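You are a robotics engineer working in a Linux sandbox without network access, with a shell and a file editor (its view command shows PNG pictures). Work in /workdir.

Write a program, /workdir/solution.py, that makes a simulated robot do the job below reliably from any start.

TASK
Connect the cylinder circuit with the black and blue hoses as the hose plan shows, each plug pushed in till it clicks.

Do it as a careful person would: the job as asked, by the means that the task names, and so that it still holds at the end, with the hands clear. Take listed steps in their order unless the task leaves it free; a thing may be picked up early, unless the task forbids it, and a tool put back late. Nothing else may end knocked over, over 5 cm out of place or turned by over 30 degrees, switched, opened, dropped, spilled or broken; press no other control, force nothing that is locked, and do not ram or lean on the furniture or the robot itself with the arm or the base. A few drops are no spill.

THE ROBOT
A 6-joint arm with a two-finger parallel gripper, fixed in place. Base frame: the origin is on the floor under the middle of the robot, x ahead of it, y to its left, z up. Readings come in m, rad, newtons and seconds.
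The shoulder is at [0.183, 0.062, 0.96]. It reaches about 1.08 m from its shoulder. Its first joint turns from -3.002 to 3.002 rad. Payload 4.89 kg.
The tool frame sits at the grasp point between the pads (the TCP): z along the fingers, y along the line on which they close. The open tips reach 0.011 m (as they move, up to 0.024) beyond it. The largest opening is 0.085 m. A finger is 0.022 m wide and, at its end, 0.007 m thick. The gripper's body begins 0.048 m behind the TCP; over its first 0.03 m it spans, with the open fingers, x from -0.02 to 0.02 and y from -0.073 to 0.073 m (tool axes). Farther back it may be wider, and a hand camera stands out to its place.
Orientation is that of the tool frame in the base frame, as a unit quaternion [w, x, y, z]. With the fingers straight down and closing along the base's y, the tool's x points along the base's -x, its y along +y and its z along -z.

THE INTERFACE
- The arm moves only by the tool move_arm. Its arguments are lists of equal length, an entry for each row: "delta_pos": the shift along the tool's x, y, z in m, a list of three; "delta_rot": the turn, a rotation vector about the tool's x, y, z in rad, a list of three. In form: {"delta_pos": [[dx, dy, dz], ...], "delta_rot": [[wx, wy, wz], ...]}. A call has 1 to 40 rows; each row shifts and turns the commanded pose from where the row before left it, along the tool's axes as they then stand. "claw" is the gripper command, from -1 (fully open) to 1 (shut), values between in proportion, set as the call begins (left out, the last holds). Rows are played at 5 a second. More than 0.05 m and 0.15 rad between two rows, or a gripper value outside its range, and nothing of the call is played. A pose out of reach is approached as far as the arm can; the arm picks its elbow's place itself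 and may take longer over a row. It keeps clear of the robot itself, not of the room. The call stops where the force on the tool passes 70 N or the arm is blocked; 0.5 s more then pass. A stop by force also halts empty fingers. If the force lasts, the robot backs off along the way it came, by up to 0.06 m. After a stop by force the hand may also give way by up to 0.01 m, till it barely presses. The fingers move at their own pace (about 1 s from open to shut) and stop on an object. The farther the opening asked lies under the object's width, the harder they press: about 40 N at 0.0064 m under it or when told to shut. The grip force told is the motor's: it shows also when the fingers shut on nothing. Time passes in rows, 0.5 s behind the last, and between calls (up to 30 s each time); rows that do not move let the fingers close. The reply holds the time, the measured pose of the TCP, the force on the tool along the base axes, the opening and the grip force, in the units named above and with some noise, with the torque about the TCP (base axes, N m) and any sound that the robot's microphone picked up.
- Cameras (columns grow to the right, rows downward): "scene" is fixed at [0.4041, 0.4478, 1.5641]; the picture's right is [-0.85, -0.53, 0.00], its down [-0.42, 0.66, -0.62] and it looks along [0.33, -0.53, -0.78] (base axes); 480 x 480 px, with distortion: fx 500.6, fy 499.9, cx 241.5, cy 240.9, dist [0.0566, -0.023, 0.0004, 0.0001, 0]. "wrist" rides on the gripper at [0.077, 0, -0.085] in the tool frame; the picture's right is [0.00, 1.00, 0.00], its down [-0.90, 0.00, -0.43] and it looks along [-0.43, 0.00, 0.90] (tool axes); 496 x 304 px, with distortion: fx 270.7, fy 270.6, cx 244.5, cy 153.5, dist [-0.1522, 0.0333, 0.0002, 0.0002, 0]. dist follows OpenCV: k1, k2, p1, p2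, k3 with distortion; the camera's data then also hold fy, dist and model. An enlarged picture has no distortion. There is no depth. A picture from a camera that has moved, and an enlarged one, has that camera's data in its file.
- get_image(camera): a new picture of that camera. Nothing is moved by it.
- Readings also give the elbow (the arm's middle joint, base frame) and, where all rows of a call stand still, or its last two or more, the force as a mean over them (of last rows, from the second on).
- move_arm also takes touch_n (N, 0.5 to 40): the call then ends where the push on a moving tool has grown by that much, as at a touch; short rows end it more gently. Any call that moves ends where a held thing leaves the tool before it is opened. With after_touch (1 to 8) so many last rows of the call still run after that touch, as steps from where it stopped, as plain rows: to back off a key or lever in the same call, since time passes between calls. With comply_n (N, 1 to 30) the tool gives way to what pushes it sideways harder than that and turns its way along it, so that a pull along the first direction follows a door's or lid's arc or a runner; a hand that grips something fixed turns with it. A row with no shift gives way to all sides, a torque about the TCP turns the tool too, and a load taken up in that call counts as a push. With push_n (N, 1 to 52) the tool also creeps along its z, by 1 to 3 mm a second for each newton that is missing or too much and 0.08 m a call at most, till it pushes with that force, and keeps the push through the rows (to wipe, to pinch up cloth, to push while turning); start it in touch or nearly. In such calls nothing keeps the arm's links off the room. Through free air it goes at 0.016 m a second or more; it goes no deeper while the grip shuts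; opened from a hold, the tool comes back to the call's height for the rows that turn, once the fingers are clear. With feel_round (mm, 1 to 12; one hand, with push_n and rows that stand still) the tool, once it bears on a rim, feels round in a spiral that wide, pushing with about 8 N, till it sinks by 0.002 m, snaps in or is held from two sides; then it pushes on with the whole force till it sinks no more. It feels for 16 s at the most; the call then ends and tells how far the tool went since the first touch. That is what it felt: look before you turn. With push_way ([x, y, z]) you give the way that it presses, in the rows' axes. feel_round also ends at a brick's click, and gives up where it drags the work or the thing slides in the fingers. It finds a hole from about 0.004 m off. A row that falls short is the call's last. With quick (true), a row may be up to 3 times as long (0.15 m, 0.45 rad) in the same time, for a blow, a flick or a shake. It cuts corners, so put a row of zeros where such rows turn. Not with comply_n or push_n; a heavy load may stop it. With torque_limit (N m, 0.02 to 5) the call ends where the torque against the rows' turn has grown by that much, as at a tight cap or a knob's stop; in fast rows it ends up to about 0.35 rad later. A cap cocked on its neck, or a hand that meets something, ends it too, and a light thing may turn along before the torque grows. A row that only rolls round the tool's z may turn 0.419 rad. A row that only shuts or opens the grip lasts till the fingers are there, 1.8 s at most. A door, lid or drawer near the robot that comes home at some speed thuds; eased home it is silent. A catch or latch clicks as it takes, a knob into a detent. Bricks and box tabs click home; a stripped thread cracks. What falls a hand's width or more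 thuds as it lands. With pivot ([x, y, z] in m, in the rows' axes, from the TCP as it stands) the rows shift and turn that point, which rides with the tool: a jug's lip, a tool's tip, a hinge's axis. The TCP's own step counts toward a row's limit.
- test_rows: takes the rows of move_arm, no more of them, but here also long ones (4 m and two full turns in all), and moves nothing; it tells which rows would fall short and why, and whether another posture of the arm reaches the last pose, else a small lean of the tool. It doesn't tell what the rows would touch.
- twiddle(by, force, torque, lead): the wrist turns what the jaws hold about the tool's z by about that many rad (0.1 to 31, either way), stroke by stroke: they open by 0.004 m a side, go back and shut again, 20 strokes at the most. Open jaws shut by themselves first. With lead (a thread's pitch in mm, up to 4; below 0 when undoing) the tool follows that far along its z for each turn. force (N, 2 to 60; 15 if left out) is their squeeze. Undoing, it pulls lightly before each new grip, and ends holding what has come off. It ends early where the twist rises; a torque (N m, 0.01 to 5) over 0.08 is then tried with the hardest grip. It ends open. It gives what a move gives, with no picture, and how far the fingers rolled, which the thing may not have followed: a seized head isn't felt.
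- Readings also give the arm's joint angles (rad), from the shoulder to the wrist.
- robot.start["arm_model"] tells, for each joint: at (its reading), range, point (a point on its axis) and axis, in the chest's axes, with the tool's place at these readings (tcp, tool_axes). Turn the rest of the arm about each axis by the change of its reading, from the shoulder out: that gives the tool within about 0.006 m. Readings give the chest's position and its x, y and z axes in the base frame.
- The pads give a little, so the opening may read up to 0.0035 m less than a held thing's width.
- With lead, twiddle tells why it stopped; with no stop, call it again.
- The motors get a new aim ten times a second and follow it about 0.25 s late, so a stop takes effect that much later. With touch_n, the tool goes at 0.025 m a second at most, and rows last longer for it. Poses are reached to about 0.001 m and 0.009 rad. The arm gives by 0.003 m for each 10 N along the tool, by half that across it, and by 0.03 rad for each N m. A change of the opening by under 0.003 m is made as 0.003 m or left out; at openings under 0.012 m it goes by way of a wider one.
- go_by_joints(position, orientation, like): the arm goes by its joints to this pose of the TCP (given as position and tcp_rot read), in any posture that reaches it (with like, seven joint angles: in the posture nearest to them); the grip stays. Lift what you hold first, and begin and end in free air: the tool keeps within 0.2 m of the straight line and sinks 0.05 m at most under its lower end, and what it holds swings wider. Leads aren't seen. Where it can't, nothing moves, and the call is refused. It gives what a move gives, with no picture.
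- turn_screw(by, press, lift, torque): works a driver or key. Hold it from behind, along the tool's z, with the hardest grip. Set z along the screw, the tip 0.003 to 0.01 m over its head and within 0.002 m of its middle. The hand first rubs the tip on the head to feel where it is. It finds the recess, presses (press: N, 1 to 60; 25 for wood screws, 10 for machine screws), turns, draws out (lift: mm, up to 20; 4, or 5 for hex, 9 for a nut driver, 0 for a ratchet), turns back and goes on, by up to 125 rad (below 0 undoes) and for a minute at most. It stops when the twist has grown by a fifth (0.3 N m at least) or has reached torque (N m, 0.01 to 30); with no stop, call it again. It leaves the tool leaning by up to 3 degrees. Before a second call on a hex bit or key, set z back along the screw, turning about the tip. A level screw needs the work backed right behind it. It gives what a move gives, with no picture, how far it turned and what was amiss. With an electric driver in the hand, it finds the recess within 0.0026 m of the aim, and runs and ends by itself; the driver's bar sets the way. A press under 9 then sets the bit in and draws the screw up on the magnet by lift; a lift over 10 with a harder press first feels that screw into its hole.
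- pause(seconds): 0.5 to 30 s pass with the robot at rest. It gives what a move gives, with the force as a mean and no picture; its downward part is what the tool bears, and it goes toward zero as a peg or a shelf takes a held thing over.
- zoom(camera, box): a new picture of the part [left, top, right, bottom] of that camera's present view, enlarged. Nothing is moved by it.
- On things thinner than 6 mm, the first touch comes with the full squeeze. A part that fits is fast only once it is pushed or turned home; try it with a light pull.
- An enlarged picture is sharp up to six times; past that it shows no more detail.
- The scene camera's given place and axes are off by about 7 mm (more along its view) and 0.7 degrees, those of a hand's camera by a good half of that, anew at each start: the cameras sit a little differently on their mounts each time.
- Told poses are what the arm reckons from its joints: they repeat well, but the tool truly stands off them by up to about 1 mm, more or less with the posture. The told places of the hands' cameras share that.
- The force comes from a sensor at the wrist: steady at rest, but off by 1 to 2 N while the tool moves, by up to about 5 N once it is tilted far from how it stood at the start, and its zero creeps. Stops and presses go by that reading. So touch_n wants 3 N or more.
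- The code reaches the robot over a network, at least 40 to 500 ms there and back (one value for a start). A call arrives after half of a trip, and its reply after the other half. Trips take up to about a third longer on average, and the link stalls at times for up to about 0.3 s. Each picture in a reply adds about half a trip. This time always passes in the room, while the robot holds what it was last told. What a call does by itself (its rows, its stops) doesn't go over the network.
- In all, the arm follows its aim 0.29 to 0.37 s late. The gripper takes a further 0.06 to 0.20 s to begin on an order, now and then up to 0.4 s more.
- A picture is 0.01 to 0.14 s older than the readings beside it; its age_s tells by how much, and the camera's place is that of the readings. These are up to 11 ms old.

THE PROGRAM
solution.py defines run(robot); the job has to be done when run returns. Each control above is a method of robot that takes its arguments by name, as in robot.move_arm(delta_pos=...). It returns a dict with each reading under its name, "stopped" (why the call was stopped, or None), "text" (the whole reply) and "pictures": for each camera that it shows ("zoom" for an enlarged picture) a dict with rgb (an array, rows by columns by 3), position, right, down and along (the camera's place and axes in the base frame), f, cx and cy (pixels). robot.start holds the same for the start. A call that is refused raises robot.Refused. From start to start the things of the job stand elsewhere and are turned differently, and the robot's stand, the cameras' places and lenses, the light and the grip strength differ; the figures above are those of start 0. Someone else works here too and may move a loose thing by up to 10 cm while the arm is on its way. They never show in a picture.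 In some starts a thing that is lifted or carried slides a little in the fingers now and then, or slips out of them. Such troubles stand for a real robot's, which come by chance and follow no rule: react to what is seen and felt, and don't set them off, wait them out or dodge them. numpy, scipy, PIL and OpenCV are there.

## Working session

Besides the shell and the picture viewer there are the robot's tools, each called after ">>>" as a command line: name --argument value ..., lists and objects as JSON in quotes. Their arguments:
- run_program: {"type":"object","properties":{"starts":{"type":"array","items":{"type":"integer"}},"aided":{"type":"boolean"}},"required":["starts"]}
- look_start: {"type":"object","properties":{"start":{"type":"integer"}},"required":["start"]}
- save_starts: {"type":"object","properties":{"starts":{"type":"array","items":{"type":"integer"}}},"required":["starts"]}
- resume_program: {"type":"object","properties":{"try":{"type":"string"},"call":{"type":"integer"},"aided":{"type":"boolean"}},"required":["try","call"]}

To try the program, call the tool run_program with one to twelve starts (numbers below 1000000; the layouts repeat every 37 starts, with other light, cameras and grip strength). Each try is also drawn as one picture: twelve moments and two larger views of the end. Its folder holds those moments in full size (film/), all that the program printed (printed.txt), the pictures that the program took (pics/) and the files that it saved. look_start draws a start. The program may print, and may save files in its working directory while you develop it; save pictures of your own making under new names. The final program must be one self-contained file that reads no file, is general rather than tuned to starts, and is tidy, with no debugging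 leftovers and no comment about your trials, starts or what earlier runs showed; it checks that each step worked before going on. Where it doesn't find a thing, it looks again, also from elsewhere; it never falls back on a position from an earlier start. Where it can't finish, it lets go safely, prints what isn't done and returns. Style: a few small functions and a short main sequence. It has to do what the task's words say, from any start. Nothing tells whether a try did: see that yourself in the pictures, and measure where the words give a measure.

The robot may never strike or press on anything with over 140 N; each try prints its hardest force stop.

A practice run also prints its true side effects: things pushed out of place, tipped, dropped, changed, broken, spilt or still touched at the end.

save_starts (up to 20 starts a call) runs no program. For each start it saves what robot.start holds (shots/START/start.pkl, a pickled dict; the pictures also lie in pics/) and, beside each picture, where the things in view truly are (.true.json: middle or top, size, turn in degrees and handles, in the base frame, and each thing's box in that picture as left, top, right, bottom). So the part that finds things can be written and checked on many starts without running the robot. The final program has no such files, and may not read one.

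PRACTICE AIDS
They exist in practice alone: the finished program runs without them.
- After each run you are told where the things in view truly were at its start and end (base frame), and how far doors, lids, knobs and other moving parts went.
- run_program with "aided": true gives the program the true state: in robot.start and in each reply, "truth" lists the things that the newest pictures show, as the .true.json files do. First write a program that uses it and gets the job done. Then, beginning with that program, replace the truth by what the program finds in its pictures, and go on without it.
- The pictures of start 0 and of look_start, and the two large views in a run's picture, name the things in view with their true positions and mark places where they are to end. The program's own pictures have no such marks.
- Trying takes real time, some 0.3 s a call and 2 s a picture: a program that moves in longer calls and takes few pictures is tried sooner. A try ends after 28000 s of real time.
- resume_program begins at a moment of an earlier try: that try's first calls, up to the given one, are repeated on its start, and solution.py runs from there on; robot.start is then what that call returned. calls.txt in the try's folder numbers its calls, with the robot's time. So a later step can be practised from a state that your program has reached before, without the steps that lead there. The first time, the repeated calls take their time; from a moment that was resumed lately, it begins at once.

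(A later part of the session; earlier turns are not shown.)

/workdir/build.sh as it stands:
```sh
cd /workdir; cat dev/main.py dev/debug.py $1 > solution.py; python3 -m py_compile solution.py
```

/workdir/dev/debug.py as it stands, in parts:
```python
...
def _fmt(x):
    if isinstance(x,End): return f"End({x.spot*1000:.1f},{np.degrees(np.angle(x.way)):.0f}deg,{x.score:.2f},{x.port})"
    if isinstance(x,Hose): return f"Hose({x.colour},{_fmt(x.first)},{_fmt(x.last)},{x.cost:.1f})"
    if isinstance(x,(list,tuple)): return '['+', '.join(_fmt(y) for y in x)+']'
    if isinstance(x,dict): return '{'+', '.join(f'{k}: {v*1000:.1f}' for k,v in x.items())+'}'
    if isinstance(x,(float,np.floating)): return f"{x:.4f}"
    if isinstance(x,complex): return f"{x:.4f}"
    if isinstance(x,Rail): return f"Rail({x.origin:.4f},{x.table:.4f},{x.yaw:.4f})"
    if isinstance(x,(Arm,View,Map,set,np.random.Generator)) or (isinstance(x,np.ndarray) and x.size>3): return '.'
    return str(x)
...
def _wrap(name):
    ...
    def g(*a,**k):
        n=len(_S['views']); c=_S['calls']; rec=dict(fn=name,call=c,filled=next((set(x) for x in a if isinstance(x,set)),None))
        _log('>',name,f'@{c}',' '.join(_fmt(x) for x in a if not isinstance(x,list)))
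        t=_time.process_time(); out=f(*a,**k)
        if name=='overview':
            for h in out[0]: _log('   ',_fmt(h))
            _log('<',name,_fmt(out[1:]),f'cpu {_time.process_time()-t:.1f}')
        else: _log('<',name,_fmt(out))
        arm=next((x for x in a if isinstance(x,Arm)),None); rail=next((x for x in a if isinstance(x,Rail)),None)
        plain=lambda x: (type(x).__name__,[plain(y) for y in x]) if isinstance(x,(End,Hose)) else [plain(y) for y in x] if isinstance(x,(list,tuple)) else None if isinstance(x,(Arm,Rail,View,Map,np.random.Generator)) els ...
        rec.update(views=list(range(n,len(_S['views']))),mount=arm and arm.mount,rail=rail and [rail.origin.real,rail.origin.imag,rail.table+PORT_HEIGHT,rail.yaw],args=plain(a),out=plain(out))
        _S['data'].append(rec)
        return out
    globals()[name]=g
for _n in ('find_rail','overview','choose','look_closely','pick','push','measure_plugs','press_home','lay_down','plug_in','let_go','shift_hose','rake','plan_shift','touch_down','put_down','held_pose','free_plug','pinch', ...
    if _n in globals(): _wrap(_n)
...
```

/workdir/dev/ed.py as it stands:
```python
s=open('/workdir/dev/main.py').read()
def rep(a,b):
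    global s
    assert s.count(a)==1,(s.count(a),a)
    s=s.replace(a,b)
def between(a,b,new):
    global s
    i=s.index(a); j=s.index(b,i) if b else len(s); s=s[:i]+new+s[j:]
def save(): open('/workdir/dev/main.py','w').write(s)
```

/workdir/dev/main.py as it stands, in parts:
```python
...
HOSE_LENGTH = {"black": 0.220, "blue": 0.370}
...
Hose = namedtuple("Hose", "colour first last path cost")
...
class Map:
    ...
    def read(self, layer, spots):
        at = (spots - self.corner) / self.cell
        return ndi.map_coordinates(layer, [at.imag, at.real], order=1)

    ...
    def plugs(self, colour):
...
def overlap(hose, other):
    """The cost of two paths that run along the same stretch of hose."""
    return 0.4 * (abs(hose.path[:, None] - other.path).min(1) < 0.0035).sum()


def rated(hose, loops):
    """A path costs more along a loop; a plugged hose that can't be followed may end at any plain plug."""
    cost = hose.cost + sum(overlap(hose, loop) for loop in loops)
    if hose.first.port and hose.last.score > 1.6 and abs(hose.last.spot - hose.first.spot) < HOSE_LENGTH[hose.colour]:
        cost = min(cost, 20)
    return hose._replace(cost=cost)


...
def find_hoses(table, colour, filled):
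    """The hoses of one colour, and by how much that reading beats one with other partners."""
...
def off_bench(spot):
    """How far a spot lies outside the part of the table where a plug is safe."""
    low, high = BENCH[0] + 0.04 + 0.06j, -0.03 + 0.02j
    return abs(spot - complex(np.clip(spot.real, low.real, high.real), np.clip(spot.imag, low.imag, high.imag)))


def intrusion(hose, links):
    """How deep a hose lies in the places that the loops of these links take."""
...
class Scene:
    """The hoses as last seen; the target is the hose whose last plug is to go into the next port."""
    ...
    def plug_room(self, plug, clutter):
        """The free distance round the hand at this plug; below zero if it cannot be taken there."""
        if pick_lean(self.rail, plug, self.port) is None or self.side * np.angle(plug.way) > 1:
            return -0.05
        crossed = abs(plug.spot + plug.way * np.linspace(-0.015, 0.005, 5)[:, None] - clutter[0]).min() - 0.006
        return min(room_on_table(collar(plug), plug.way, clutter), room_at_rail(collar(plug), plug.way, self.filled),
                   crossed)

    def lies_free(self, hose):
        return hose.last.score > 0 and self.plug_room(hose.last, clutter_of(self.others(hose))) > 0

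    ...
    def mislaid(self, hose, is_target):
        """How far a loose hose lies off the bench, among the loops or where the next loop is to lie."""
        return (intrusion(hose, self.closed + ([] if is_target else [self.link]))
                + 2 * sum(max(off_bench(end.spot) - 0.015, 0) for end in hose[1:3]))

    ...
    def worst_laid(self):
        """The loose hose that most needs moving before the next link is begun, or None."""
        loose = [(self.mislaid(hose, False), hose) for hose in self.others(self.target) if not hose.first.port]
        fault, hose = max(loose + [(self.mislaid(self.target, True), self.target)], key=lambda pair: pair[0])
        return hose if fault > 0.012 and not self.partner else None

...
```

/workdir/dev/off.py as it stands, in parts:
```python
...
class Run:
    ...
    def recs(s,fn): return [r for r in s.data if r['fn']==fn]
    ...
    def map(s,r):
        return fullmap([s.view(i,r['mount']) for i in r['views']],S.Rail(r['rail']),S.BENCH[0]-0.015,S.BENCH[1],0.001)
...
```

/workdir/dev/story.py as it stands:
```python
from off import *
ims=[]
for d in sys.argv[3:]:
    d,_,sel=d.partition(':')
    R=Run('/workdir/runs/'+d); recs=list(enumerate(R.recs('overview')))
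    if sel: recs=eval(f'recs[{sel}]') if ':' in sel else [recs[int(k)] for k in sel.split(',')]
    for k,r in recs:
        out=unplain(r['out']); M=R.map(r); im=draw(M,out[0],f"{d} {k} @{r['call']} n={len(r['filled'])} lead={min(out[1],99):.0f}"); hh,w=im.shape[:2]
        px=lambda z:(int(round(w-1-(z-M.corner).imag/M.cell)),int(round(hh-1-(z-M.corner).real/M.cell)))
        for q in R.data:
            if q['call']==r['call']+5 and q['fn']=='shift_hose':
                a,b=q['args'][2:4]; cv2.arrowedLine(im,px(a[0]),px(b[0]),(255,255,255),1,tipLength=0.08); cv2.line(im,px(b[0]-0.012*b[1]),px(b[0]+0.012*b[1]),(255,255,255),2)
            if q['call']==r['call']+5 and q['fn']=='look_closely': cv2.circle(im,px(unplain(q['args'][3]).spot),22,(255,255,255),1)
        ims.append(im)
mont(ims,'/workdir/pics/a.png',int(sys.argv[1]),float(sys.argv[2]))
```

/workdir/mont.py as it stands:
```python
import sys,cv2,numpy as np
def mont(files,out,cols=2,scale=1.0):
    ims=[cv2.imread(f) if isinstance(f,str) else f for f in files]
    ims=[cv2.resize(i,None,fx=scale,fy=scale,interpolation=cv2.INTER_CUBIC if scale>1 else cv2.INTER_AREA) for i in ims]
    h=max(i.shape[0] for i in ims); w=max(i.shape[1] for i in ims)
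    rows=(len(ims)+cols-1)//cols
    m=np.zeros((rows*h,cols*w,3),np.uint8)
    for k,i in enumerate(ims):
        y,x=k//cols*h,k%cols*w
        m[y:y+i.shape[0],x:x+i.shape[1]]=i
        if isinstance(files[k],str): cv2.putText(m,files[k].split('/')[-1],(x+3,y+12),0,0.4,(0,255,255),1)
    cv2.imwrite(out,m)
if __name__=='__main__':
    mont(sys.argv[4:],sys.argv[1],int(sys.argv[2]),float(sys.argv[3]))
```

```bash
cd /workdir; sed -n 420,812p dev/main.py
```

```text
    if row.along(colour, plug)[abs(DEPTHS - front + 0.0035) < 0.002].mean() > 0.25:
        return ring - front - SEATED_SPAN


def measure_plugs(arm, rail, filled):
    """The play of the plug in each of these ports that is seen to hold one."""
    plays = {}
    for middle in (-0.06j, -0.22j, -0.38j):
        arm.face(rail.point(middle - 0.025, PORT_HEIGHT), 0.2, rail.yaw, 0.1)
        row = Map([arm.look(124, 100, 372, 205)], rail, middle - 0.07 - 0.08j, middle + 0.012 + 0.08j,
                  0.0004, PORT_HEIGHT + 0.004)
        plays.update({port: plug_play(row, colour, port) for colour, *ports in PLAN for port in ports
                      if port in filled and abs(PORTS[port] - middle) < 0.065})
    return {port: play for port, play in plays.items() if play is not None}


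# ---------------------------------------------------------------- choosing what to take

def flipped(hose):
    return hose._replace(first=hose.last, last=hose.first, path=hose.path[::-1])


def direction(step):
    return np.exp(1j * np.angle(step))


def clutter_of(hoses):
    """Points and radii of these hoses and their plugs."""
    spots, radii = [[1 + 0j]], [[LOOP_RADIUS]]
    for hose in hoses:
        spots += [hose.path] + [end.spot + end.way * np.linspace(-0.014, 0.014, 8) for end in hose[1:3]]
        radii += [np.full(len(hose.path), LOOP_RADIUS if hose.last.port else HOSE_RADIUS), np.full(16, PLUG_AXIS)]
    return np.concatenate(spots), np.concatenate(radii)


def thick(clutter, radius):
    return clutter[0][clutter[1] >= radius], radius


def room_on_table(spots, ways, clutter):
    """The free distance round the fingers where they stand astride these directions."""
    near = (clutter[0] - np.asarray(spots)[..., None]) / np.asarray(ways)[..., None]
    apart = np.hypot((abs(near.real) - FINGER_HALF - 0.003).clip(0), (abs(near.imag) - OPENING / 2 - 0.007).clip(0))
    return (apart - clutter[1]).min(-1)


def room_at_rail(spots, ways, filled):
    """The free distance between the hand and the valves or the plugs in them."""
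    plugged = sum(abs(PORTS[port].imag - spots.imag) < 0.065 for port in filled) > 0
    fingers = 0.045 * abs(ways.imag) + 0.015 * abs(ways.real) + np.where(plugged, 0.032, 0.008)
    return -spots.real - np.maximum(fingers, -0.1 * ways.real)


def hand_point(rail, spot, way, height, lean):
    """Where the TCP is when the fingertips hold what lies at this spot, with its axis this high."""
    drop = TIP_REACH * np.cos(lean) + FINGER_HALF * np.sin(lean) - PLUG_AXIS
    return rail.point(spot - way * drop * np.tan(lean), height + drop)


def hand_yaw(rail, way):
    """The tool's yaw for a direction; the last joint has more room clockwise."""
    return rail.yaw + np.angle(way * np.exp(0.4j)) - 0.4


def collar(plug):
    return plug.spot - GRIP_BACK * plug.way


def reaches(rail, spot, way, lean=0):
    wall = rail.point(BENCH[0] + 0.01j, 0)[1]
    return all(in_reach(hand_point(rail, spot, way, height, lean), hand_yaw(rail, way), lean, wall)
               for height in (PLUG_AXIS, PLUG_AXIS + 0.08))


def pick_lean(rail, plug, port):
    """The least lean at which the arm reaches both the plug and the port."""
    return next((lean for lean in (0, 0.05, 0.1, 0.15, 0.2)
                 if all(reaches(rail, collar(end), end.way, lean) for end in (plug, seated(port)))), None)


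def off_bench(spot):
    """How far a spot lies outside the part of the table where a plug is safe."""
    low, high = BENCH[0] + 0.04 + 0.06j, -0.03 + 0.02j
    return abs(spot - complex(np.clip(spot.real, low.real, high.real), np.clip(spot.imag, low.imag, high.imag)))


def intrusion(hose, links):
    """How deep a hose lies in the places that the loops of these links take."""
    spots = np.r_[hose.path, [end.spot + 0.01 * end.way for end in hose[1:3]]]
    depths = np.zeros(len(spots))
    for colour, left, right in links:
        sideways = np.minimum(PORTS[left].imag - spots.imag, spots.imag - PORTS[right].imag) + 0.025
        depths = np.maximum(depths, np.minimum(sideways, spots.real + LOOP_DEPTH[colour]))
    return depths.max() + 2 * depths.mean()


def random_pull(hose, side, pinch, dice):
    """A new spot and direction for the pinched point and how the hose would lie; None if that pushes it."""
    if hose.first.port:
        swing = side * dice.uniform(-0.1, 1.4)
        bend = swing * dice.uniform(1.2, 2.2)
        spot = hose.path[0] - 0.93 * (pinch.behind - 0.02) * np.sinc(bend / 2 / np.pi) * np.exp(1j * swing)
    else:
        spot = pinch.spot + dice.uniform(0.02, 0.25) * np.exp(2j * np.pi * dice.random())
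    runs = np.array([0 if hose.first.port else pinch.behind, pinch.ahead])
    to_ends = np.array([hose.first.spot, hose.last.spot]) - spot
    if any((runs > 0.07) & (abs(to_ends) < 0.95 * runs)):
        return None
    dragged = 1 - np.exp(-(runs / 0.08) ** 2)
    trails = dragged * direction(to_ends)
    way = -np.exp(1j * bend) if hose.first.port else direction(trails[1] - trails[0])
    ways = direction((1 - dragged) * np.array([-way, way]) + trails)
    first, last = (End(spot + run * heading, heading, 0) for run, heading in zip(runs, ways))
    path = np.concatenate([spot + np.arange(0, run + 0.001, 0.01) * heading for run, heading in zip(runs, ways)])
    return spot, way, hose._replace(first=hose.first if hose.first.port else first, last=last, path=path)


class Scene:
    """The hoses as last seen; the target is the hose whose last plug is to go into the next port."""

    def __init__(self, rail, filled, hoses, dice):
        self.rail, self.filled, self.hoses, self.dice = rail, filled, hoses, dice
        self.closed = [link for link in PLAN if set(link[1:]) <= filled]
        self.link = max((link for link in PLAN if link not in self.closed), key=lambda link: len(filled & set(link)))
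        self.port = next(port for port in self.link[1:] if port not in filled)
        self.partner = next((port for port in self.link[1:] if port in filled), None)
        self.side = 0 if not self.partner else 1 if self.partner == self.link[1] else -1
        options = [flipped(hose) if not self.partner and hose.first.spot.imag > hose.last.spot.imag else hose
                   for hose in hoses
                   if hose.colour == self.link[0] and hose.first.port == self.partner and not hose.last.port]
        self.target = max(options, key=self.handiness, default=None)

    def others(self, hose):
        return [other for other in self.hoses if {*other[1:3]} != {*hose[1:3]}]

    def plug_room(self, plug, clutter):
        """The free distance round the hand at this plug; below zero if it cannot be taken there."""
        if pick_lean(self.rail, plug, self.port) is None or self.side * np.angle(plug.way) > 1:
            return -0.05
        crossed = abs(plug.spot + plug.way * np.linspace(-0.015, 0.005, 5)[:, None] - clutter[0]).min() - 0.006
        return min(room_on_table(collar(plug), plug.way, clutter), room_at_rail(collar(plug), plug.way, self.filled),
                   crossed)

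    def lies_free(self, hose):
        return hose.last.score > 0 and self.plug_room(hose.last, clutter_of(self.others(hose))) > 0

    def handiness(self, hose):
        return 0.1 * self.lies_free(hose) + 2 * hose.path.real.mean() + hose.path.imag.mean()

    def mislaid(self, hose, is_target):
        """How far a loose hose lies off the bench, among the loops or where the next loop is to lie."""
        return (intrusion(hose, self.closed + ([] if is_target else [self.link]))
                + 2 * sum(max(off_bench(end.spot) - 0.015, 0) for end in hose[1:3]))

    def pinches(self, hose, clutter):
        """Points of a hose and its plugs that the hand can come to, each with a drawback."""
        body = np.array([-0.016, -0.011, -0.006, -0.001])
        line = np.r_[hose.first.spot + hose.first.way * body[::-1], hose.path, hose.last.spot + hose.last.way * body]
        ways = direction(ndi.gaussian_filter1d(line, 1.5, order=1, mode="nearest"))
        runs = TRACE_STEP * np.arange(len(line))
        for spot, way, behind, ahead in zip(line, ways, runs, runs[::-1]):
            on_plug = (behind < 0.008 and hose.first.score) or (ahead < 0.008 and hose.last.score)
            sense = -1 if way.real < -0.4 else 1
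            if ((on_plug or min(behind, ahead) > 0.035) and (behind > 0.1 or not hose.first.port) and spot.imag < 0.065
                    and room_on_table(spot, way, thick(clutter, LOOP_RADIUS)) > -0.004
                    and room_at_rail(spot, sense * way, self.filled) > 0 and reaches(self.rail, spot, sense * way)):
                blocked = room_on_table(spot, way, thick(clutter, PLUG_AXIS) if on_plug else clutter) < 0.001
                drawback = 0.2 * blocked + 0.015 * (room_on_table(spot, way, clutter) < 0) + 0.01 * (not on_plug)
                yield Pinch(spot, way, sense, behind, ahead, drawback + 0.1 * min(behind, ahead, 0.15))

    def plan_shift(self, hose, judge):
        """Where to pinch a hose, where to pull it and how it would lie, as the judge likes best; None if nowhere."""
        clutter, options = clutter_of(self.others(hose)), []
        pinches = list(self.pinches(hose, clutter))
        odds = np.exp([-pinch.drawback / 0.015 for pinch in pinches])
        for i in self.dice.choice(len(pinches), 2000, p=odds / odds.sum()) if pinches else ():
            pinch, pull = pinches[i], random_pull(hose, self.side, pinches[i], self.dice)
            if pull and off_bench(pull[0]) < 0.01:
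                start, goal = (pinch.spot, pinch.sense * pinch.way), (pull[0], pinch.sense * pull[1])
                turn = abs(hand_yaw(self.rail, goal[1]) - hand_yaw(self.rail, start[1]))
                if turn < 2.4 and room_at_rail(*goal, self.filled) > 0 and reaches(self.rail, *goal):
                    merit = (judge(pull[2], clutter) + min(room_on_table(*goal, clutter), 0.005) - pinch.drawback
                             - 0.05 * abs(goal[0] - pinch.spot) - 0.005 * turn)
                    options.append((merit, (start, goal, pull[2])))
        return max(options, key=lambda option: option[0], default=(0, None))[1]

    def judge_target(self, hose, clutter):
        awkward = 0.03 * max(abs(hand_yaw(self.rail, hose.last.way) + 0.2) - 2.1, 0)
        return (min(self.plug_room(hose.last, clutter), 0.03) - off_bench(hose.last.spot) - awkward
                - (0 if self.partner else self.mislaid(hose, True)))

    def judge_other(self, hose, clutter):
        apart = abs(hose.path[:, None] - self.target.path).min()
        rooms = [min(room_on_table(collar(end), end.way, clutter), 0.01) - off_bench(end.spot) for end in hose[1:3]]
        return (min(abs(hose.path - collar(self.target.last)).min(), 0.05) + 2 * min(apart, 0.01) + 0.5 * sum(rooms)
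                - self.mislaid(hose, False) - 0.15 * intrusion(hose, [link for link in PLAN if link[0] == hose.colour]))

    def worst_laid(self):
        """The loose hose that most needs moving before the next link is begun, or None."""
        loose = [(self.mislaid(hose, False), hose) for hose in self.others(self.target) if not hose.first.port]
        fault, hose = max(loose + [(self.mislaid(self.target, True), self.target)], key=lambda pair: pair[0])
        return hose if fault > 0.012 and not self.partner else None

    def blocker(self):
        """The loose hose that crosses the target or crowds its plug, or None."""
        spot = collar(self.target.last)
        near = [hose for hose in self.others(self.target) if not hose.first.port and
                (abs(hose.path[:, None] - self.target.path).min() < 0.006 or abs(hose.path - spot).min() < 0.03)]
        return min(near, key=lambda hose: abs(hose.path - spot).min(), default=None)


# ---------------------------------------------------------------- handling

def look_closely(arm, rail, colour, plug, lean):
    """Hovers over a plug and measures it anew; None if it is no longer there."""
    yaw, corner = hand_yaw(rail, plug.way), 0.05 + 0.05j
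    hover = hand_point(rail, collar(plug), plug.way, PLUG_AXIS, lean) - 0.08 * tool_axes(yaw, lean)[:, 2]
    if arm.go(hover, yaw, lean):
        near = Map([arm.look(148, 104, 348, 226)], rail, plug.spot - corner, plug.spot + corner, 0.0004)
        found = near.fit_plug(colour, plug, 0.005, 0.2)
        if found.score > 1.3:
            return found._replace(spot=found.spot + (near.shoulder(colour, found) - SHOULDER) * found.way)


def touch_down(arm, rail, spot, way, lean, gap):
    """Lowers the fingertips till they touch; gives how far that is above the table."""
    point = hand_point(rail, spot, way, PLUG_AXIS, lean)
    if (arm.go(point + CARRY_HEIGHT * UP, hand_yaw(rail, way), lean, gap=gap)
            and arm.go(point + 0.006 * UP, step=0.01, touch_n=8)):
        arm.go(point - 0.004 * UP, step=0.001, touch_n=4)
    rise = arm.at[2] - point[2]
    arm.nudge(0.0005 * UP)
    return rise


def let_go(arm):
    arm.grip(OPENING)
    arm.go(arm.at + 0.08 * UP, step=0.02)


def holds_collar(arm):
    return 0.0105 < arm.gap < 0.0126


def pick(arm, rail, plug, lean):
    """Takes a plug by its collar, the pads against the shoulder ahead; gives the rise, or None."""
    rise = touch_down(arm, rail, collar(plug) - 0.0028 * plug.way, plug.way, lean, OPENING)
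    if rise < 0.0032:
        arm.grip(0.013)
        arm.nudge(rail.vector(0.007 * plug.way))
        arm.grip(0)
        if holds_collar(arm):
            return rise
    let_go(arm)


def carry(arm, goal, yaw, height, limit):
    """Lifts what is held to this height and brings it to the goal; true if no pull passed the limit."""
    return (arm.go(np.r_[arm.at[:2], height], step=0.015, touch_n=limit)
            and arm.go(np.r_[goal[:2], height], yaw, step=0.02, touch_n=limit)
            and arm.go(goal, step=0.01, touch_n=limit))


def lay_down(arm, goal, yaw, height, limit):
    """Lays what is held down at the goal, or where it catches on the way."""
    if arm.gap > 0.001 and not carry(arm, goal, yaw, height, limit) and arm.at[2] > goal[2] + 0.01:
        arm.go(np.r_[arm.at[:2], goal[2]], *arm.posture, step=0.01, touch_n=limit)


def push(arm, rail, home, limit):
    """Pushes the held plug in step by step, up to the limit in N, and eases off; true if it clicked."""
    rest, inward = arm.force, rail.vector(1)
    for _ in range(18):
        clicked = "snap" in arm.nudge(0.0015 * inward)["text"]
        force, short = (rest - arm.force) @ inward, (home - arm.at) @ inward
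        if clicked or force > limit or (force > 10 and short > 0.0085):
            break
    arm.nudge((3 - force) / 3000 * inward)
    return clicked


def plug_in(arm, rail, hose, port):
    """Puts the hose's last plug into the port; true once it has clicked, else it is laid back."""
    lean = pick_lean(rail, hose.last, port)
    plug = look_closely(arm, rail, hose.colour, hose.last, lean)
    rise = plug and pick(arm, rail, plug, lean)
    if rise is None:
        return False
    origin, yaw, height = arm.at, arm.yaw, arm.at[2] + CARRY_HEIGHT
    home, clicked = hand_point(rail, collar(seated(port)), 1, PORT_HEIGHT + rise, lean), False
    if carry(arm, home - rail.vector(0.02), rail.yaw, height, 6) and holds_collar(arm):
        clicked = arm.go(home - rail.vector(0.012), step=0.005, touch_n=10) and push(arm, rail, home, 32)
        if not clicked:
            arm.go(home - rail.vector(0.02), step=0.003, touch_n=10)
    if not clicked:
        lay_down(arm, origin + 0.003 * UP, yaw, height, 6)
    let_go(arm)
    return clicked


def press_home(arm, rail, port, play):
    """Pushes a plug that has crept out of its seat back in."""
    lean = pick_lean(rail, seated(port), port) or 0
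    home = hand_point(rail, collar(seated(port)), 1, PORT_HEIGHT + 0.001, lean)
    start = home - rail.vector(play + 0.002)
    if arm.go(start + 0.08 * UP, rail.yaw, lean, gap=OPENING) and arm.go(start, step=0.005, touch_n=5):
        arm.grip(0)
        if arm.gap > 0.01:
            push(arm, rail, home, 18)
    let_go(arm)


def shift_hose(arm, rail, start, goal):
    """Pinches a hose and lays that point down at the goal."""
    if touch_down(arm, rail, *start, 0, OPENING) < 0.015:
        arm.grip(0)
        lay_down(arm, hand_point(rail, *goal, PLUG_AXIS + 0.005, 0), hand_yaw(rail, goal[1]), arm.at[2] + 0.045, 4)
    let_go(arm)


def rake(arm, rail, hose, filled):
    """Draws a hose away from the rail with the shut fingertips."""
    spots = [complex(min(spot.real + 0.016, 0.002), spot.imag) for spot in hose.path if spot.imag < 0.05
             and all(abs(PORTS[port].imag - spot.imag) > 0.05 for port in filled) and reaches(rail, spot, 1, 0.5)]
    if spots:
        spot = min(spots, key=lambda spot: spot.real)
        arm.go(hand_point(rail, spot - 0.05, 1, 0.1, 0.5), rail.yaw, 0.5, gap=0)
        if touch_down(arm, rail, spot, 1, 0.5, 0) < 0.015:
            arm.go(arm.at - rail.vector(min(0.09, spot.real - BENCH[0].real - 0.06)), step=0.005, touch_n=10)
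        arm.go(arm.at + 0.1 * UP, step=0.02)


# ---------------------------------------------------------------- the job

def move_hose(arm, scene, hose):
    """Pulls the target so that its plug comes free, or another hose out of the way."""
    shift = scene.plan_shift(hose, scene.judge_target if hose is scene.target else scene.judge_other)
    if shift:
        shift_hose(arm, scene.rail, *shift[:2])
    else:
        rake(arm, scene.rail, hose, scene.filled)


def connect(arm, rail, filled, dice):
    """Fills port after port, till all are filled, a plug pops out or nothing has gone in for a while."""
    tries = misses = shifts = 0
    arm.heard_pop = False
    while len(filled) < len(PORTS) and tries < 16 and not arm.heard_pop:
        hoses, lead = overview(arm, rail, filled, tries)
        scene, tries = Scene(rail, filled, hoses, dice), tries + 1
        if not scene.target:
            continue
        if tries <= 6 and scene.worst_laid():
            move_hose(arm, scene, scene.worst_laid())
        elif not scene.lies_free(scene.target) or lead < 4 or misses == 2:
            move_hose(arm, scene, (shifts % 2 and scene.blocker()) or scene.target)
            misses, shifts = 0, shifts + 1
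        elif plug_in(arm, rail, scene.target, scene.port):
            filled.add(scene.port)
            tries = misses = shifts = 0
        else:
            misses += 1


def secure(arm, rail, filled):
    """Presses home the plugs that have crept out; gives the play of each plug that is still in its port."""
    plays = measure_plugs(arm, rail, filled)
    loose = {port: play for port, play in plays.items() if play > 0.001}
    for port, play in loose.items():
        press_home(arm, rail, port, play)
    return measure_plugs(arm, rail, filled) if loose else plays


def do_job(arm):
    """Connects and checks, again if need be; gives the ports that have no seated plug in the end."""
    rail, dice, filled, missing = find_rail(arm), np.random.default_rng(0), set(), list(PORTS)
    for _ in range(4):
        if rail and missing:
            connect(arm, rail, filled, dice)
            plays = secure(arm, rail, filled)
            filled, missing = set(plays), [port for port in PORTS if plays.get(port, 1) > 0.002]
    return missing


def run(robot):
    arm = Arm(robot)
    try:
        missing = do_job(arm)
        print("Not done: no seated plug in " + ", ".join(missing) if missing else "All five hoses are connected.")
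    except robot.Refused as refusal:
        print("Not done: the robot refused a call:", refusal)
        let_go(arm)
    arm.go(arm.at + [-0.15, 0, 0.2], 0, 0)
```

View /workdir/start0/pics/000_scene.png

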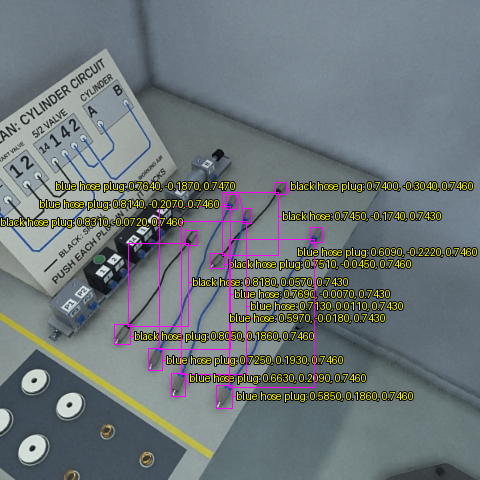

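```bash
cd /workdir/dev; cat > t19.py <<'E'
from off import *
d,k=sys.argv[1].split(':'); R=Run('/workdir/runs/'+d); rec=R.recs('overview')[int(k)]; M=R.map(rec); filled=rec['filled']
f=lambda e:f"({e.spot*1000:.0f},{np.degrees(np.angle(e.way)):.0f},{e.score:.2f},{e.port})"
_r=S.readings
def readings(options,anchors,loose):
    options=list(options)
    for h in options: print('opt',f(h.first),f(h.last),round(h.cost,1))
    P=sorted(_r(options,anchors,loose),key=lambda r:-r[0])
    for m,e,h in P[:6]: print(round(m,1),[f(x) for x in e],[(f(x.first),f(x.last),round(x.cost,1)) for x in h])
    return P
S.readings=readings
print(filled)
for c in('black','blue'): print(c,[f(p) for p in M.plugs(c)]); print(S.find_hoses(M,c,filled)[1])
E
python3 t19.py 018_start3:28; python3 plan_test.py 3 0.8 018_start3:0,28,31
```

```text
{'P2', 'start 2', 'start 1', 'valve 4', 'P1', 'valve 14', 'valve 1'}
black ['(10-70j,4,1.50,None)', '(9-106j,-0,1.45,None)', '(10-162j,4,1.44,None)', '(9-12j,5,1.44,None)', '(-25-182j,-78,1.32,None)', '(-110-45j,79,1.31,None)', '(-110-144j,71,1.31,None)', '(-107-57j,-40,1.31,None)', '(-110-55j,152,1.30,None)', '(-35-183j,-76,1.28,None)', '(-61-187j,-90,1.26,None)', '(-124-121j,127,1.25,None)']
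0 [] []
inf
blue ['(-213-500j,-104,2.08,None)', '(-135-95j,81,2.03,None)', '(-247-427j,-156,1.77,None)', '(-91-182j,112,1.73,None)', '(-61-184j,72,1.72,None)', '(-64-185j,113,1.68,None)', '(-140-94j,69,1.65,None)', '(-129-142j,20,1.64,None)', '(-128-145j,41,1.61,None)', '(-149-121j,97,1.48,None)', '(11-231j,-2,1.48,None)', '(10+20j,0,1.47,None)', '(11-198j,0,1.47,None)', '(-27+1j,-86,1.31,None)', '(-73-207j,7,1.31,None)', '(-37+1j,-81,1.29,None)', '(-41-182j,97,1.28,None)', '(-42-1j,-63,1.28,None)', '(-146-179j,-138,1.28,None)', '(-97-178j,36,1.28,None)']
opt (-247-427j,-156,1.77,None) (-140-94j,69,1.65,None) 20.9
opt (-129-142j,20,1.64,None) (-213-500j,-104,2.08,None) 24.7
opt (-247-427j,-156,1.77,None) (-128-145j,41,1.61,None) 22.7
opt (-213-500j,-104,2.08,None) (-128-145j,41,1.61,None) 22.6
opt (-247-427j,-156,1.77,None) (-129-142j,20,1.64,None) 22.1
opt (-10-236j,0,2.00,valve 4) (-213-500j,-104,2.08,None) 20
opt (-10-236j,0,2.00,valve 4) (-135-95j,81,2.03,None) 20
opt (-10-236j,0,2.00,valve 4) (-247-427j,-156,1.77,None) 20
opt (-10-236j,0,2.00,valve 4) (-91-182j,112,1.73,None) 20
opt (-10-236j,0,2.00,valve 4) (-61-184j,72,1.72,None) 20
opt (-10-236j,0,2.00,valve 4) (-64-185j,113,1.68,None) 20
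opt (-10-236j,0,2.00,valve 4) (-140-94j,69,1.65,None) 20
opt (-10-236j,0,2.00,valve 4) (-129-142j,20,1.64,None) 20
opt (-10-236j,0,2.00,valve 4) (-128-145j,41,1.61,None) 20
opt (-61-184j,72,1.72,None) (-223-535j,-103,0.00,None) 19.0
opt (-91-182j,112,1.73,None) (-224-544j,-104,0.00,None) 16.2
opt (-247-427j,-156,1.77,None) (-135-95j,81,2.03,None) 14.6
opt (-129-142j,20,1.64,None) (-219-528j,-102,0.00,None) 13.8
opt (-247-427j,-156,1.77,None) (-144-61j,78,0.00,None) 11.0
opt (-128-145j,41,1.61,None) (-225-530j,-114,0.00,None) 8.4
opt (-213-500j,-104,2.08,None) (-140-94j,69,1.65,None) 7.2
opt (-140-94j,69,1.65,None) (-212-494j,-101,0.00,None) 6.9
opt (-135-95j,81,2.03,None) (-213-500j,-104,2.08,None) 3.0
opt (-213-500j,-104,2.08,None) (-134-99j,79,0.00,None) 3.0
opt (-135-95j,81,2.03,None) (-212-496j,-101,0.00,None) 2.5
37.7 ['(-247-427j,-156,1.77,None)'] [('(-10-236j,0,2.00,valve 4)', '(-247-427j,-156,1.77,None)', 20), ('(-135-95j,81,2.03,None)', '(-213-500j,-104,2.08,None)', np.float64(3.0))]
37.6 ['(-91-182j,112,1.73,None)'] [('(-10-236j,0,2.00,valve 4)', '(-91-182j,112,1.73,None)', 20), ('(-135-95j,81,2.03,None)', '(-213-500j,-104,2.08,None)', np.float64(3.0))]
37.5 ['(-61-184j,72,1.72,None)'] [('(-10-236j,0,2.00,valve 4)', '(-61-184j,72,1.72,None)', 20), ('(-135-95j,81,2.03,None)', '(-213-500j,-104,2.08,None)', np.float64(3.0))]
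37.4 ['(-64-185j,113,1.68,None)'] [('(-10-236j,0,2.00,valve 4)', '(-64-185j,113,1.68,None)', 20), ('(-135-95j,81,2.03,None)', '(-213-500j,-104,2.08,None)', np.float64(3.0))]
37.2 ['(-129-142j,20,1.64,None)'] [('(-10-236j,0,2.00,valve 4)', '(-129-142j,20,1.64,None)', 20), ('(-135-95j,81,2.03,None)', '(-213-500j,-104,2.08,None)', np.float64(3.0))]
37.1 ['(-128-145j,41,1.61,None)'] [('(-10-236j,0,2.00,valve 4)', '(-128-145j,41,1.61,None)', 20), ('(-135-95j,81,2.03,None)', '(-213-500j,-104,2.08,None)', np.float64(3.0))]
0.14653968811035156
3.9 0.3 | 4.5 0.0 | 3.3 0.0 | 
```

View /workdir/pics/a.png

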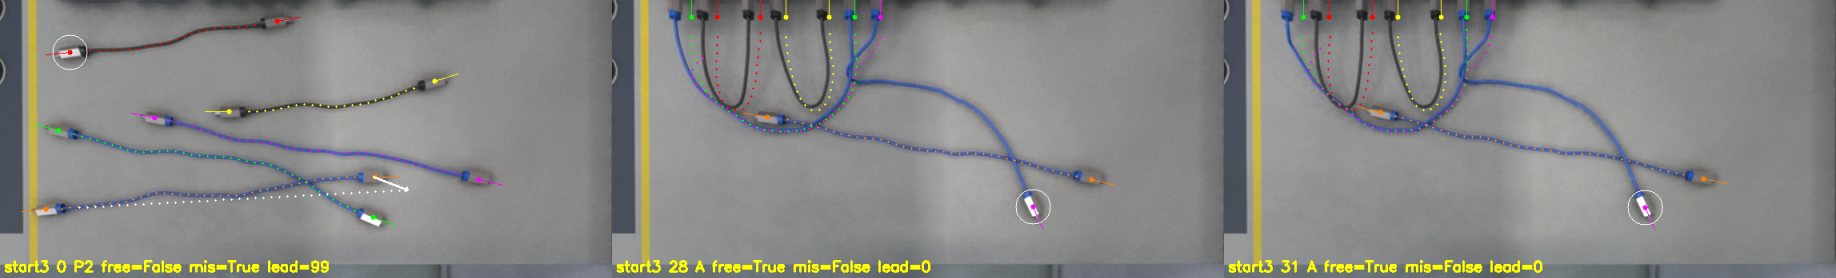

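```bash
cd /workdir/dev; cat > /tmp/p.py <<'E'
import sys; sys.path.insert(0,'/workdir/dev')
import ed
ed.between('def rated(','def readings(','''def rated(hose, loops):
    """A path costs more along a loop; a plugged hose that can't be followed may end at any plug that lies plain."""
    cost = hose.cost + sum(overlap(hose, loop) for loop in loops)
    plain = hose.last.score > 1.6 and all(abs(loop.path - hose.last.spot).min() > 0.035 for loop in loops)
    if hose.first.port and plain and abs(hose.last.spot - hose.first.spot) < HOSE_LENGTH[hose.colour]:
        cost = min(cost, 20)
    return hose._replace(cost=cost)


''')
ed.rep('''        """How far a loose hose lies off the bench, among the loops or where the next loop is to lie."""
        return (intrusion(hose, self.closed + ([] if is_target else [self.link]))
                + 2 * sum(max(off_bench(end.spot) - 0.015, 0) for end in hose[1:3]))
''','''        """How far a loose hose lies among the loops or where the next loop is to lie."""
        return intrusion(hose, self.closed + ([] if is_target else [self.link]))
''')
ed.rep('''        return (min(self.plug_room(hose.last, clutter), 0.03) - off_bench(hose.last.spot) - awkward
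                - (0 if self.partner else self.mislaid(hose, True)))
''','''        return (min(self.plug_room(hose.last, clutter), 0.03) - 2 * off_bench(hose.last.spot) - awkward
                - (0 if self.partner else self.mislaid(hose, True) + off_bench(hose.first.spot)))
''')
ed.rep("0.01) - off_bench(end.spot) for end in hose[1:3]]","0.01) - 4 * off_bench(end.spot) for end in hose[1:3]]")
ed.save()
E
python3 /tmp/p.py
python3 - <<'E'
s=open('/workdir/dev/debug.py').read()
s=s.replace("""    if isinstance(x,Rail): return""","""    if isinstance(x,Scene): return f"Scene({x.port},partner={x.partner},free={x.target and x.lies_free(x.target)},mis={x.target and bool(x.worst_laid())},target={_fmt(x.target)})"
    if isinstance(x,Rail): return""")
s=s.replace("(Arm,Rail,View,Map,np.random.Generator)) else","(Arm,Rail,View,Map,Scene,np.random.Generator)) else")
s=s.replace("'choose',","'move_hose',").replace("'plan_shift',","").replace("'put_down','held_pose','free_plug','pinch',","")
open('/workdir/dev/debug.py','w').write(s)
E
cat > brief.py <<'E'
"""one line per action of a run that was not clean"""
import re,sys
def show(line):
    m=re.search(r'lead=(\S+) [\w ]+ c([\d.]+) L([\d.]+) pick ok (\d+)\S+ g\d+$',line)
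    if m and float(m[1].strip(']'))>10 and float(m[3])>1.6 and int(m[4])<24: CL[0]+=1
    else: print(K[0],line.replace('lead=inf] ',''))
    K[0]+=' lead=' in line
for d in sys.argv[1:]:
    CL=[0]; K=[0]
    L=open('/workdir/runs/'+d+'/log.txt').read().split('\n')
    line=''; fn=[]; peak=0; g=0; T=0
    for l in L:
        if l.startswith('> '):
            fn.append(l.split()[1])
            if fn[-1] in('overview','measure_plugs'):
                if line: show(line)
                line=l.split()[2]; 
            if fn[-1]=='push': peak=0; lat=''
            if fn[-1] in('rake','press_home'): line+=' '+fn[-1].upper()
            if fn[-1]=='move_hose':
                m=re.search(r'Scene\((.*?),partner=(.*?),free=(\w+),mis=(\w+),target=(Hose.*?\),[\d.]+\))\) (Hose.*)',l)
                line+=f" [{m[1]}] MOVE {'target' if m[5]==m[6] else 'other'} {'clear' if m[4]=='True' else 'free' if m[3]=='True' else 'notfree'}"
            if fn[-1]=='plug_in':
                m=re.search(r',([\d.]+)\) (.*)$',l); line+=f' {m[2]} c{m[1]}'
        elif l.startswith('< '):
            n=fn.pop(); v=l.split(' ',2)[2]
            if n=='find_rail': print('==',d,v)
            if n=='measure_plugs': line+=' PLAY '+re.sub(r'[^{,]*: ','',v)
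            if n=='overview': line+=' lead='+v.split()[0][1:5]
            if n=='look_closely': line+=' L'+(v.split(',')[2] if ',' in v else '-')
            if n=='pick': line+=' pick' if v!='None' else f' NOPICK gap {gap} rise {rise}'
            if n=='touch_down': rise=v; gap='-'
            if n=='shift_hose': line+=f' gap {gap} rise {rise}'
            if n=='push': line+=(' ok' if v=='True' else ' MISS')+f' {peak:.0f}{lat} g{g:.0f}'
        elif l.startswith('    #'):
            m=re.search(r'F=\[(.*?), (.*?), (.*?)\] gap=(\S+) g=(\S+)',l); T=l.split()[1]
            if float(m[5])>10: gap=m[4]; g=float(m[5])
            if fn and fn[-1]=='push' and -float(m[1])>peak: peak=-float(m[1]); lat=f'({float(m[2]):.0f},{float(m[3]):.0f})'
            if 'stopped' in l and (not fn or fn[-1]!='touch_down'): line+=f' [STOP {fn[-1] if fn else ""}: {l.split("stopped")[1][:35]}]'
            if 'leant' in l or 'fell' in l or 'left the' in l or 'slip' in l: line+=' [!! '+l.split('g=')[1][:70]+']'
            if 'heard' in l and 'snap' not in l: line+=' ['+l.split('heard')[1][:20]+']'
        elif 'Traceback' in l or 'Error' in l: line+=' '+l
    show(line); print('   clean:',CL[0],T)
E
sed -i "s/if q\['call'\]==r\['call'\]+5 and q\['fn'\]=='shift_hose'/if q['call']==r['call']+5 and q['fn']=='shift_hose'/" story.py
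python3 plan_test.py 3 0.8 018_start3:0,28,31 >/dev/null; python3 t19.py 018_start3:28 | tail -3 | cut -c1-150; sh ../build.sh
```

```text
28.4 ['(-10-236j,0,2.00,valve 4)'] [('(-135-95j,81,2.03,None)', '(-213-500j,-104,2.08,None)', np.float64(3.0))]
26.1 ['(-213-500j,-104,2.08,None)'] [('(-10-236j,0,2.00,valve 4)', '(-213-500j,-104,2.08,None)', 20), ('(-247-427j,-156,1.77,None)', '(-135-95j,81,2.0
9.273690414428714
```

>>> run_program --starts '[3,6,7,8]' --aided true

```text
start 3: the program ran to its end; ended at 1467 s after 754 calls; force stops 0; side effects: none; picture: runs/019_start3/film.png
truly, at the start (base frame, m): black hose middle [0.782, -0.008, 0.743]; black hose plug middle [0.763, 0.12, 0.746], turned -174.0 degrees; black hose plug middle [0.802, -0.137, 0.746], turned -174.0 degrees; black hose middle [0.701, -0.206, 0.743]; black hose plug middle [0.688, -0.077, 0.746], turned -179.0 degrees; black hose plug middle [0.726, -0.333, 0.746], turned -168.0 degrees; blue hose middle [0.643, -0.187, 0.743]; blue hose plug middle [0.681, 0.014, 0.746], turned 161.0 degrees; blue hose plug middle [0.606, -0.388, 0.746], turned 162.0 degrees; blue hose middle [0.588, -0.054, 0.744]; blue hose plug middle [0.568, 0.15, 0.746], turned -176.0 degrees; blue hose plug middle [0.607, -0.257, 0.747], turned -93.0 degrees; blue hose middle [0.624, -0.066, 0.743]; blue hose plug middle [0.666, 0.134, 0.746], turned 167.0 degrees; blue hose plug middle [0.556, -0.256, 0.746], turned 156.0 degrees
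truly, at the end (base frame, m): black hose middle [0.736, 0.054, 0.768]; black hose plug middle [0.808, 0.078, 0.778], turned -9.0 degrees; black hose plug middle [0.809, 0.024, 0.778], turned 120.0 degrees; black hose middle [0.737, -0.04, 0.769]; black hose plug middle [0.809, -0.008, 0.778], turned 67.0 degrees; black hose plug middle [0.808, -0.062, 0.778], turned -151.0 degrees; blue hose middle [0.627, -0.171, 0.744]; blue hose plug middle [0.557, 0.017, 0.746], turned -154.0 degrees; blue hose plug middle [0.627, -0.369, 0.746], turned 166.0 degrees; blue hose middle [0.691, -0.144, 0.75]; blue hose plug middle [0.808, -0.126, 0.778], turned 150.0 degrees; blue hose plug middle [0.567, -0.264, 0.746], turned 154.0 degrees; blue hose middle [0.712, 0.009, 0.756]; blue hose plug middle [0.809, 0.11, 0.778], turned -16.0 degrees; blue hose plug middle [0.808, -0.094, 0.778], turned 91.0 degrees
Not done: no seated plug in valve 2, A, B

start 6: the program ran to its end; ended at 733 s after 387 calls; force stops 0; side effects: none; picture: runs/019_start6/film.png
truly, at the start (base frame, m): black hose middle [0.877, -0.015, 0.743]; black hose plug middle [0.853, 0.113, 0.746], turned -171.0 degrees; black hose plug middle [0.902, -0.142, 0.746], turned -171.0 degrees; black hose middle [0.756, -0.085, 0.743]; black hose plug middle [0.785, 0.041, 0.746], turned 164.0 degrees; black hose plug middle [0.726, -0.212, 0.746], turned 164.0 degrees; blue hose middle [0.813, -0.215, 0.743]; blue hose plug middle [0.856, -0.015, 0.746], turned 163.0 degrees; blue hose plug middle [0.77, -0.415, 0.746], turned 163.0 degrees; blue hose middle [0.705, -0.084, 0.743]; blue hose plug middle [0.72, 0.12, 0.746], turned 170.0 degrees; blue hose plug middle [0.691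, -0.288, 0.746], turned 170.0 degrees; blue hose middle [0.639, -0.168, 0.743]; blue hose plug middle [0.636, 0.037, 0.746], turned 176.0 degrees; blue hose plug middle [0.642, -0.372, 0.746], turned 176.0 degrees
truly, at the end (base frame, m): black hose middle [0.872, 0.024, 0.789]; black hose plug middle [0.909, 0.078, 0.778], turned 152.0 degrees; black hose plug middle [0.909, 0.024, 0.778], turned -91.0 degrees; black hose middle [0.836, -0.04, 0.772]; black hose plug middle [0.908, -0.008, 0.779], turned -172.0 degrees; black hose plug middle [0.909, -0.062, 0.778], turned -73.0 degrees; blue hose middle [0.804, -0.167, 0.757]; blue hose plug middle [0.909, -0.126, 0.778], turned 108.0 degrees; blue hose plug middle [0.909, -0.221, 0.778], turned -167.0 degrees; blue hose middle [0.812, 0.004, 0.757]; blue hose plug middle [0.908, 0.11, 0.778], turned -18.0 degrees; blue hose plug middle [0.909, -0.094, 0.778], turned 178.0 degrees; blue hose middle [0.806, -0.234, 0.76]; blue hose plug middle [0.909, -0.158, 0.778], turned 54.0 degrees; blue hose plug middle [0.908, -0.32, 0.778], turned -138.0 degrees
All five hoses are connected.

start 7: the program ran to its end; ended at 869 s after 434 calls; force stops 0; side effects: none; picture: runs/019_start7/film.png
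truly, at the start (base frame, m): black hose middle [0.821, -0.1, 0.743]; black hose plug middle [0.822, 0.03, 0.746], turned 178.0 degrees; black hose plug middle [0.821, -0.229, 0.746], turned 179.0 degrees; black hose middle [0.786, -0.233, 0.745]; black hose plug middle [0.845, -0.118, 0.747], turned -120.0 degrees; black hose plug middle [0.733, -0.352, 0.746], turned 149.0 degrees; blue hose middle [0.782, -0.111, 0.743]; blue hose plug middle [0.744, 0.089, 0.746], turned -166.0 degrees; blue hose plug middle [0.821, -0.311, 0.746], turned -170.0 degrees; blue hose middle [0.672, -0.246, 0.743]; blue hose plug middle [0.655, -0.042, 0.746], turned 179.0 degrees; blue hose middle [0.587, -0.127, 0.743]; blue hose plug middle [0.574, 0.078, 0.746], turned 179.0 degrees; blue hose plug middle [0.6, -0.331, 0.746], turned 179.0 degrees; coil spring middle [0.633, 0.18, 0.748], turned 120.0 degrees; coil spring middle [0.633, 0.26, 0.748], turned 50.0 degrees
truly, at the end (base frame, m): black hose middle [0.787, 0.001, 0.769]; black hose plug middle [0.858, 0.027, 0.778], turned -2.0 degrees; black hose plug middle [0.858, -0.026, 0.778], turned -124.0 degrees; black hose middle [0.787, -0.088, 0.77]; black hose plug middle [0.859, -0.058, 0.778], turned 88.0 degrees; black hose plug middle [0.859, -0.112, 0.778], turned 0.0 degrees; blue hose middle [0.762, -0.038, 0.758]; blue hose plug middle [0.859, 0.06, 0.778], turned -80.0 degrees; blue hose plug middle [0.859, -0.144, 0.778], turned 146.0 degrees; blue hose middle [0.752, -0.227, 0.759]; blue hose plug middle [0.859, -0.176, 0.778], turned -91.0 degrees; blue hose plug middle [0.859, -0.27, 0.778], turned -92.0 degrees; blue hose middle [0.756, -0.283, 0.761]; blue hose plug middle [0.858, -0.208, 0.778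], turned 123.0 degrees; blue hose plug middle [0.858, -0.371, 0.778], turned -175.0 degrees
All five hoses are connected.

start 8: the program ran to its end; ended at 1146 s after 511 calls; force stops 0; side effects: none; picture: runs/019_start8/film.png
truly, at the start (base frame, m): black hose middle [0.869, -0.132, 0.744]; black hose plug middle [0.874, -0.003, 0.746], turned 143.0 degrees; black hose plug middle [0.895, -0.258, 0.747], turned -70.0 degrees; black hose middle [0.842, -0.248, 0.743]; black hose plug middle [0.896, -0.13, 0.746], turned 153.0 degrees; black hose plug middle [0.791, -0.366, 0.746], turned 160.0 degrees; blue hose middle [0.781, -0.267, 0.743]; blue hose plug middle [0.851, -0.077, 0.746], turned 172.0 degrees; blue hose plug middle [0.723, -0.462, 0.746], turned 175.0 degrees; blue hose middle [0.806, -0.102, 0.744]; blue hose plug middle [0.81, 0.102, 0.746], turned -178.0 degrees; blue hose plug middle [0.801, -0.307, 0.746], turned -153.0 degrees; blue hose middle [0.736, -0.087, 0.743]; blue hose plug middle [0.756, 0.117, 0.746], turned 170.0 degrees; blue hose plug middle [0.717, -0.291, 0.746], turned 169.0 degrees; coil spring middle [0.683, 0.18, 0.748], turned 120.0 degrees
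truly, at the end (base frame, m): black hose middle [0.837, 0.003, 0.77]; black hose plug middle [0.909, 0.028, 0.778], turned 60.0 degrees; black hose plug middle [0.909, -0.026, 0.778], turned -86.0 degrees; black hose middle [0.837, -0.092, 0.77]; black hose plug middle [0.909, -0.059, 0.778], turned 63.0 degrees; black hose plug middle [0.909, -0.112, 0.778], turned -147.0 degrees; blue hose middle [0.807, -0.286, 0.76]; blue hose plug middle [0.908, -0.209, 0.778], turned 92.0 degrees; blue hose plug middle [0.908, -0.37, 0.778], turned 90.0 degrees; blue hose middle [0.803, -0.23, 0.759]; blue hose plug middle [0.909, -0.176, 0.778], turned 44.0 degrees; blue hose plug middle [0.909, -0.27, 0.778], turned 90.0 degrees; blue hose middle [0.812, -0.041, 0.758]; blue hose plug middle [0.909, 0.06, 0.778], turned 29.0 degrees; blue hose plug middle [0.909, -0.144, 0.778], turned 155.0 degrees
All five hoses are connected.
```

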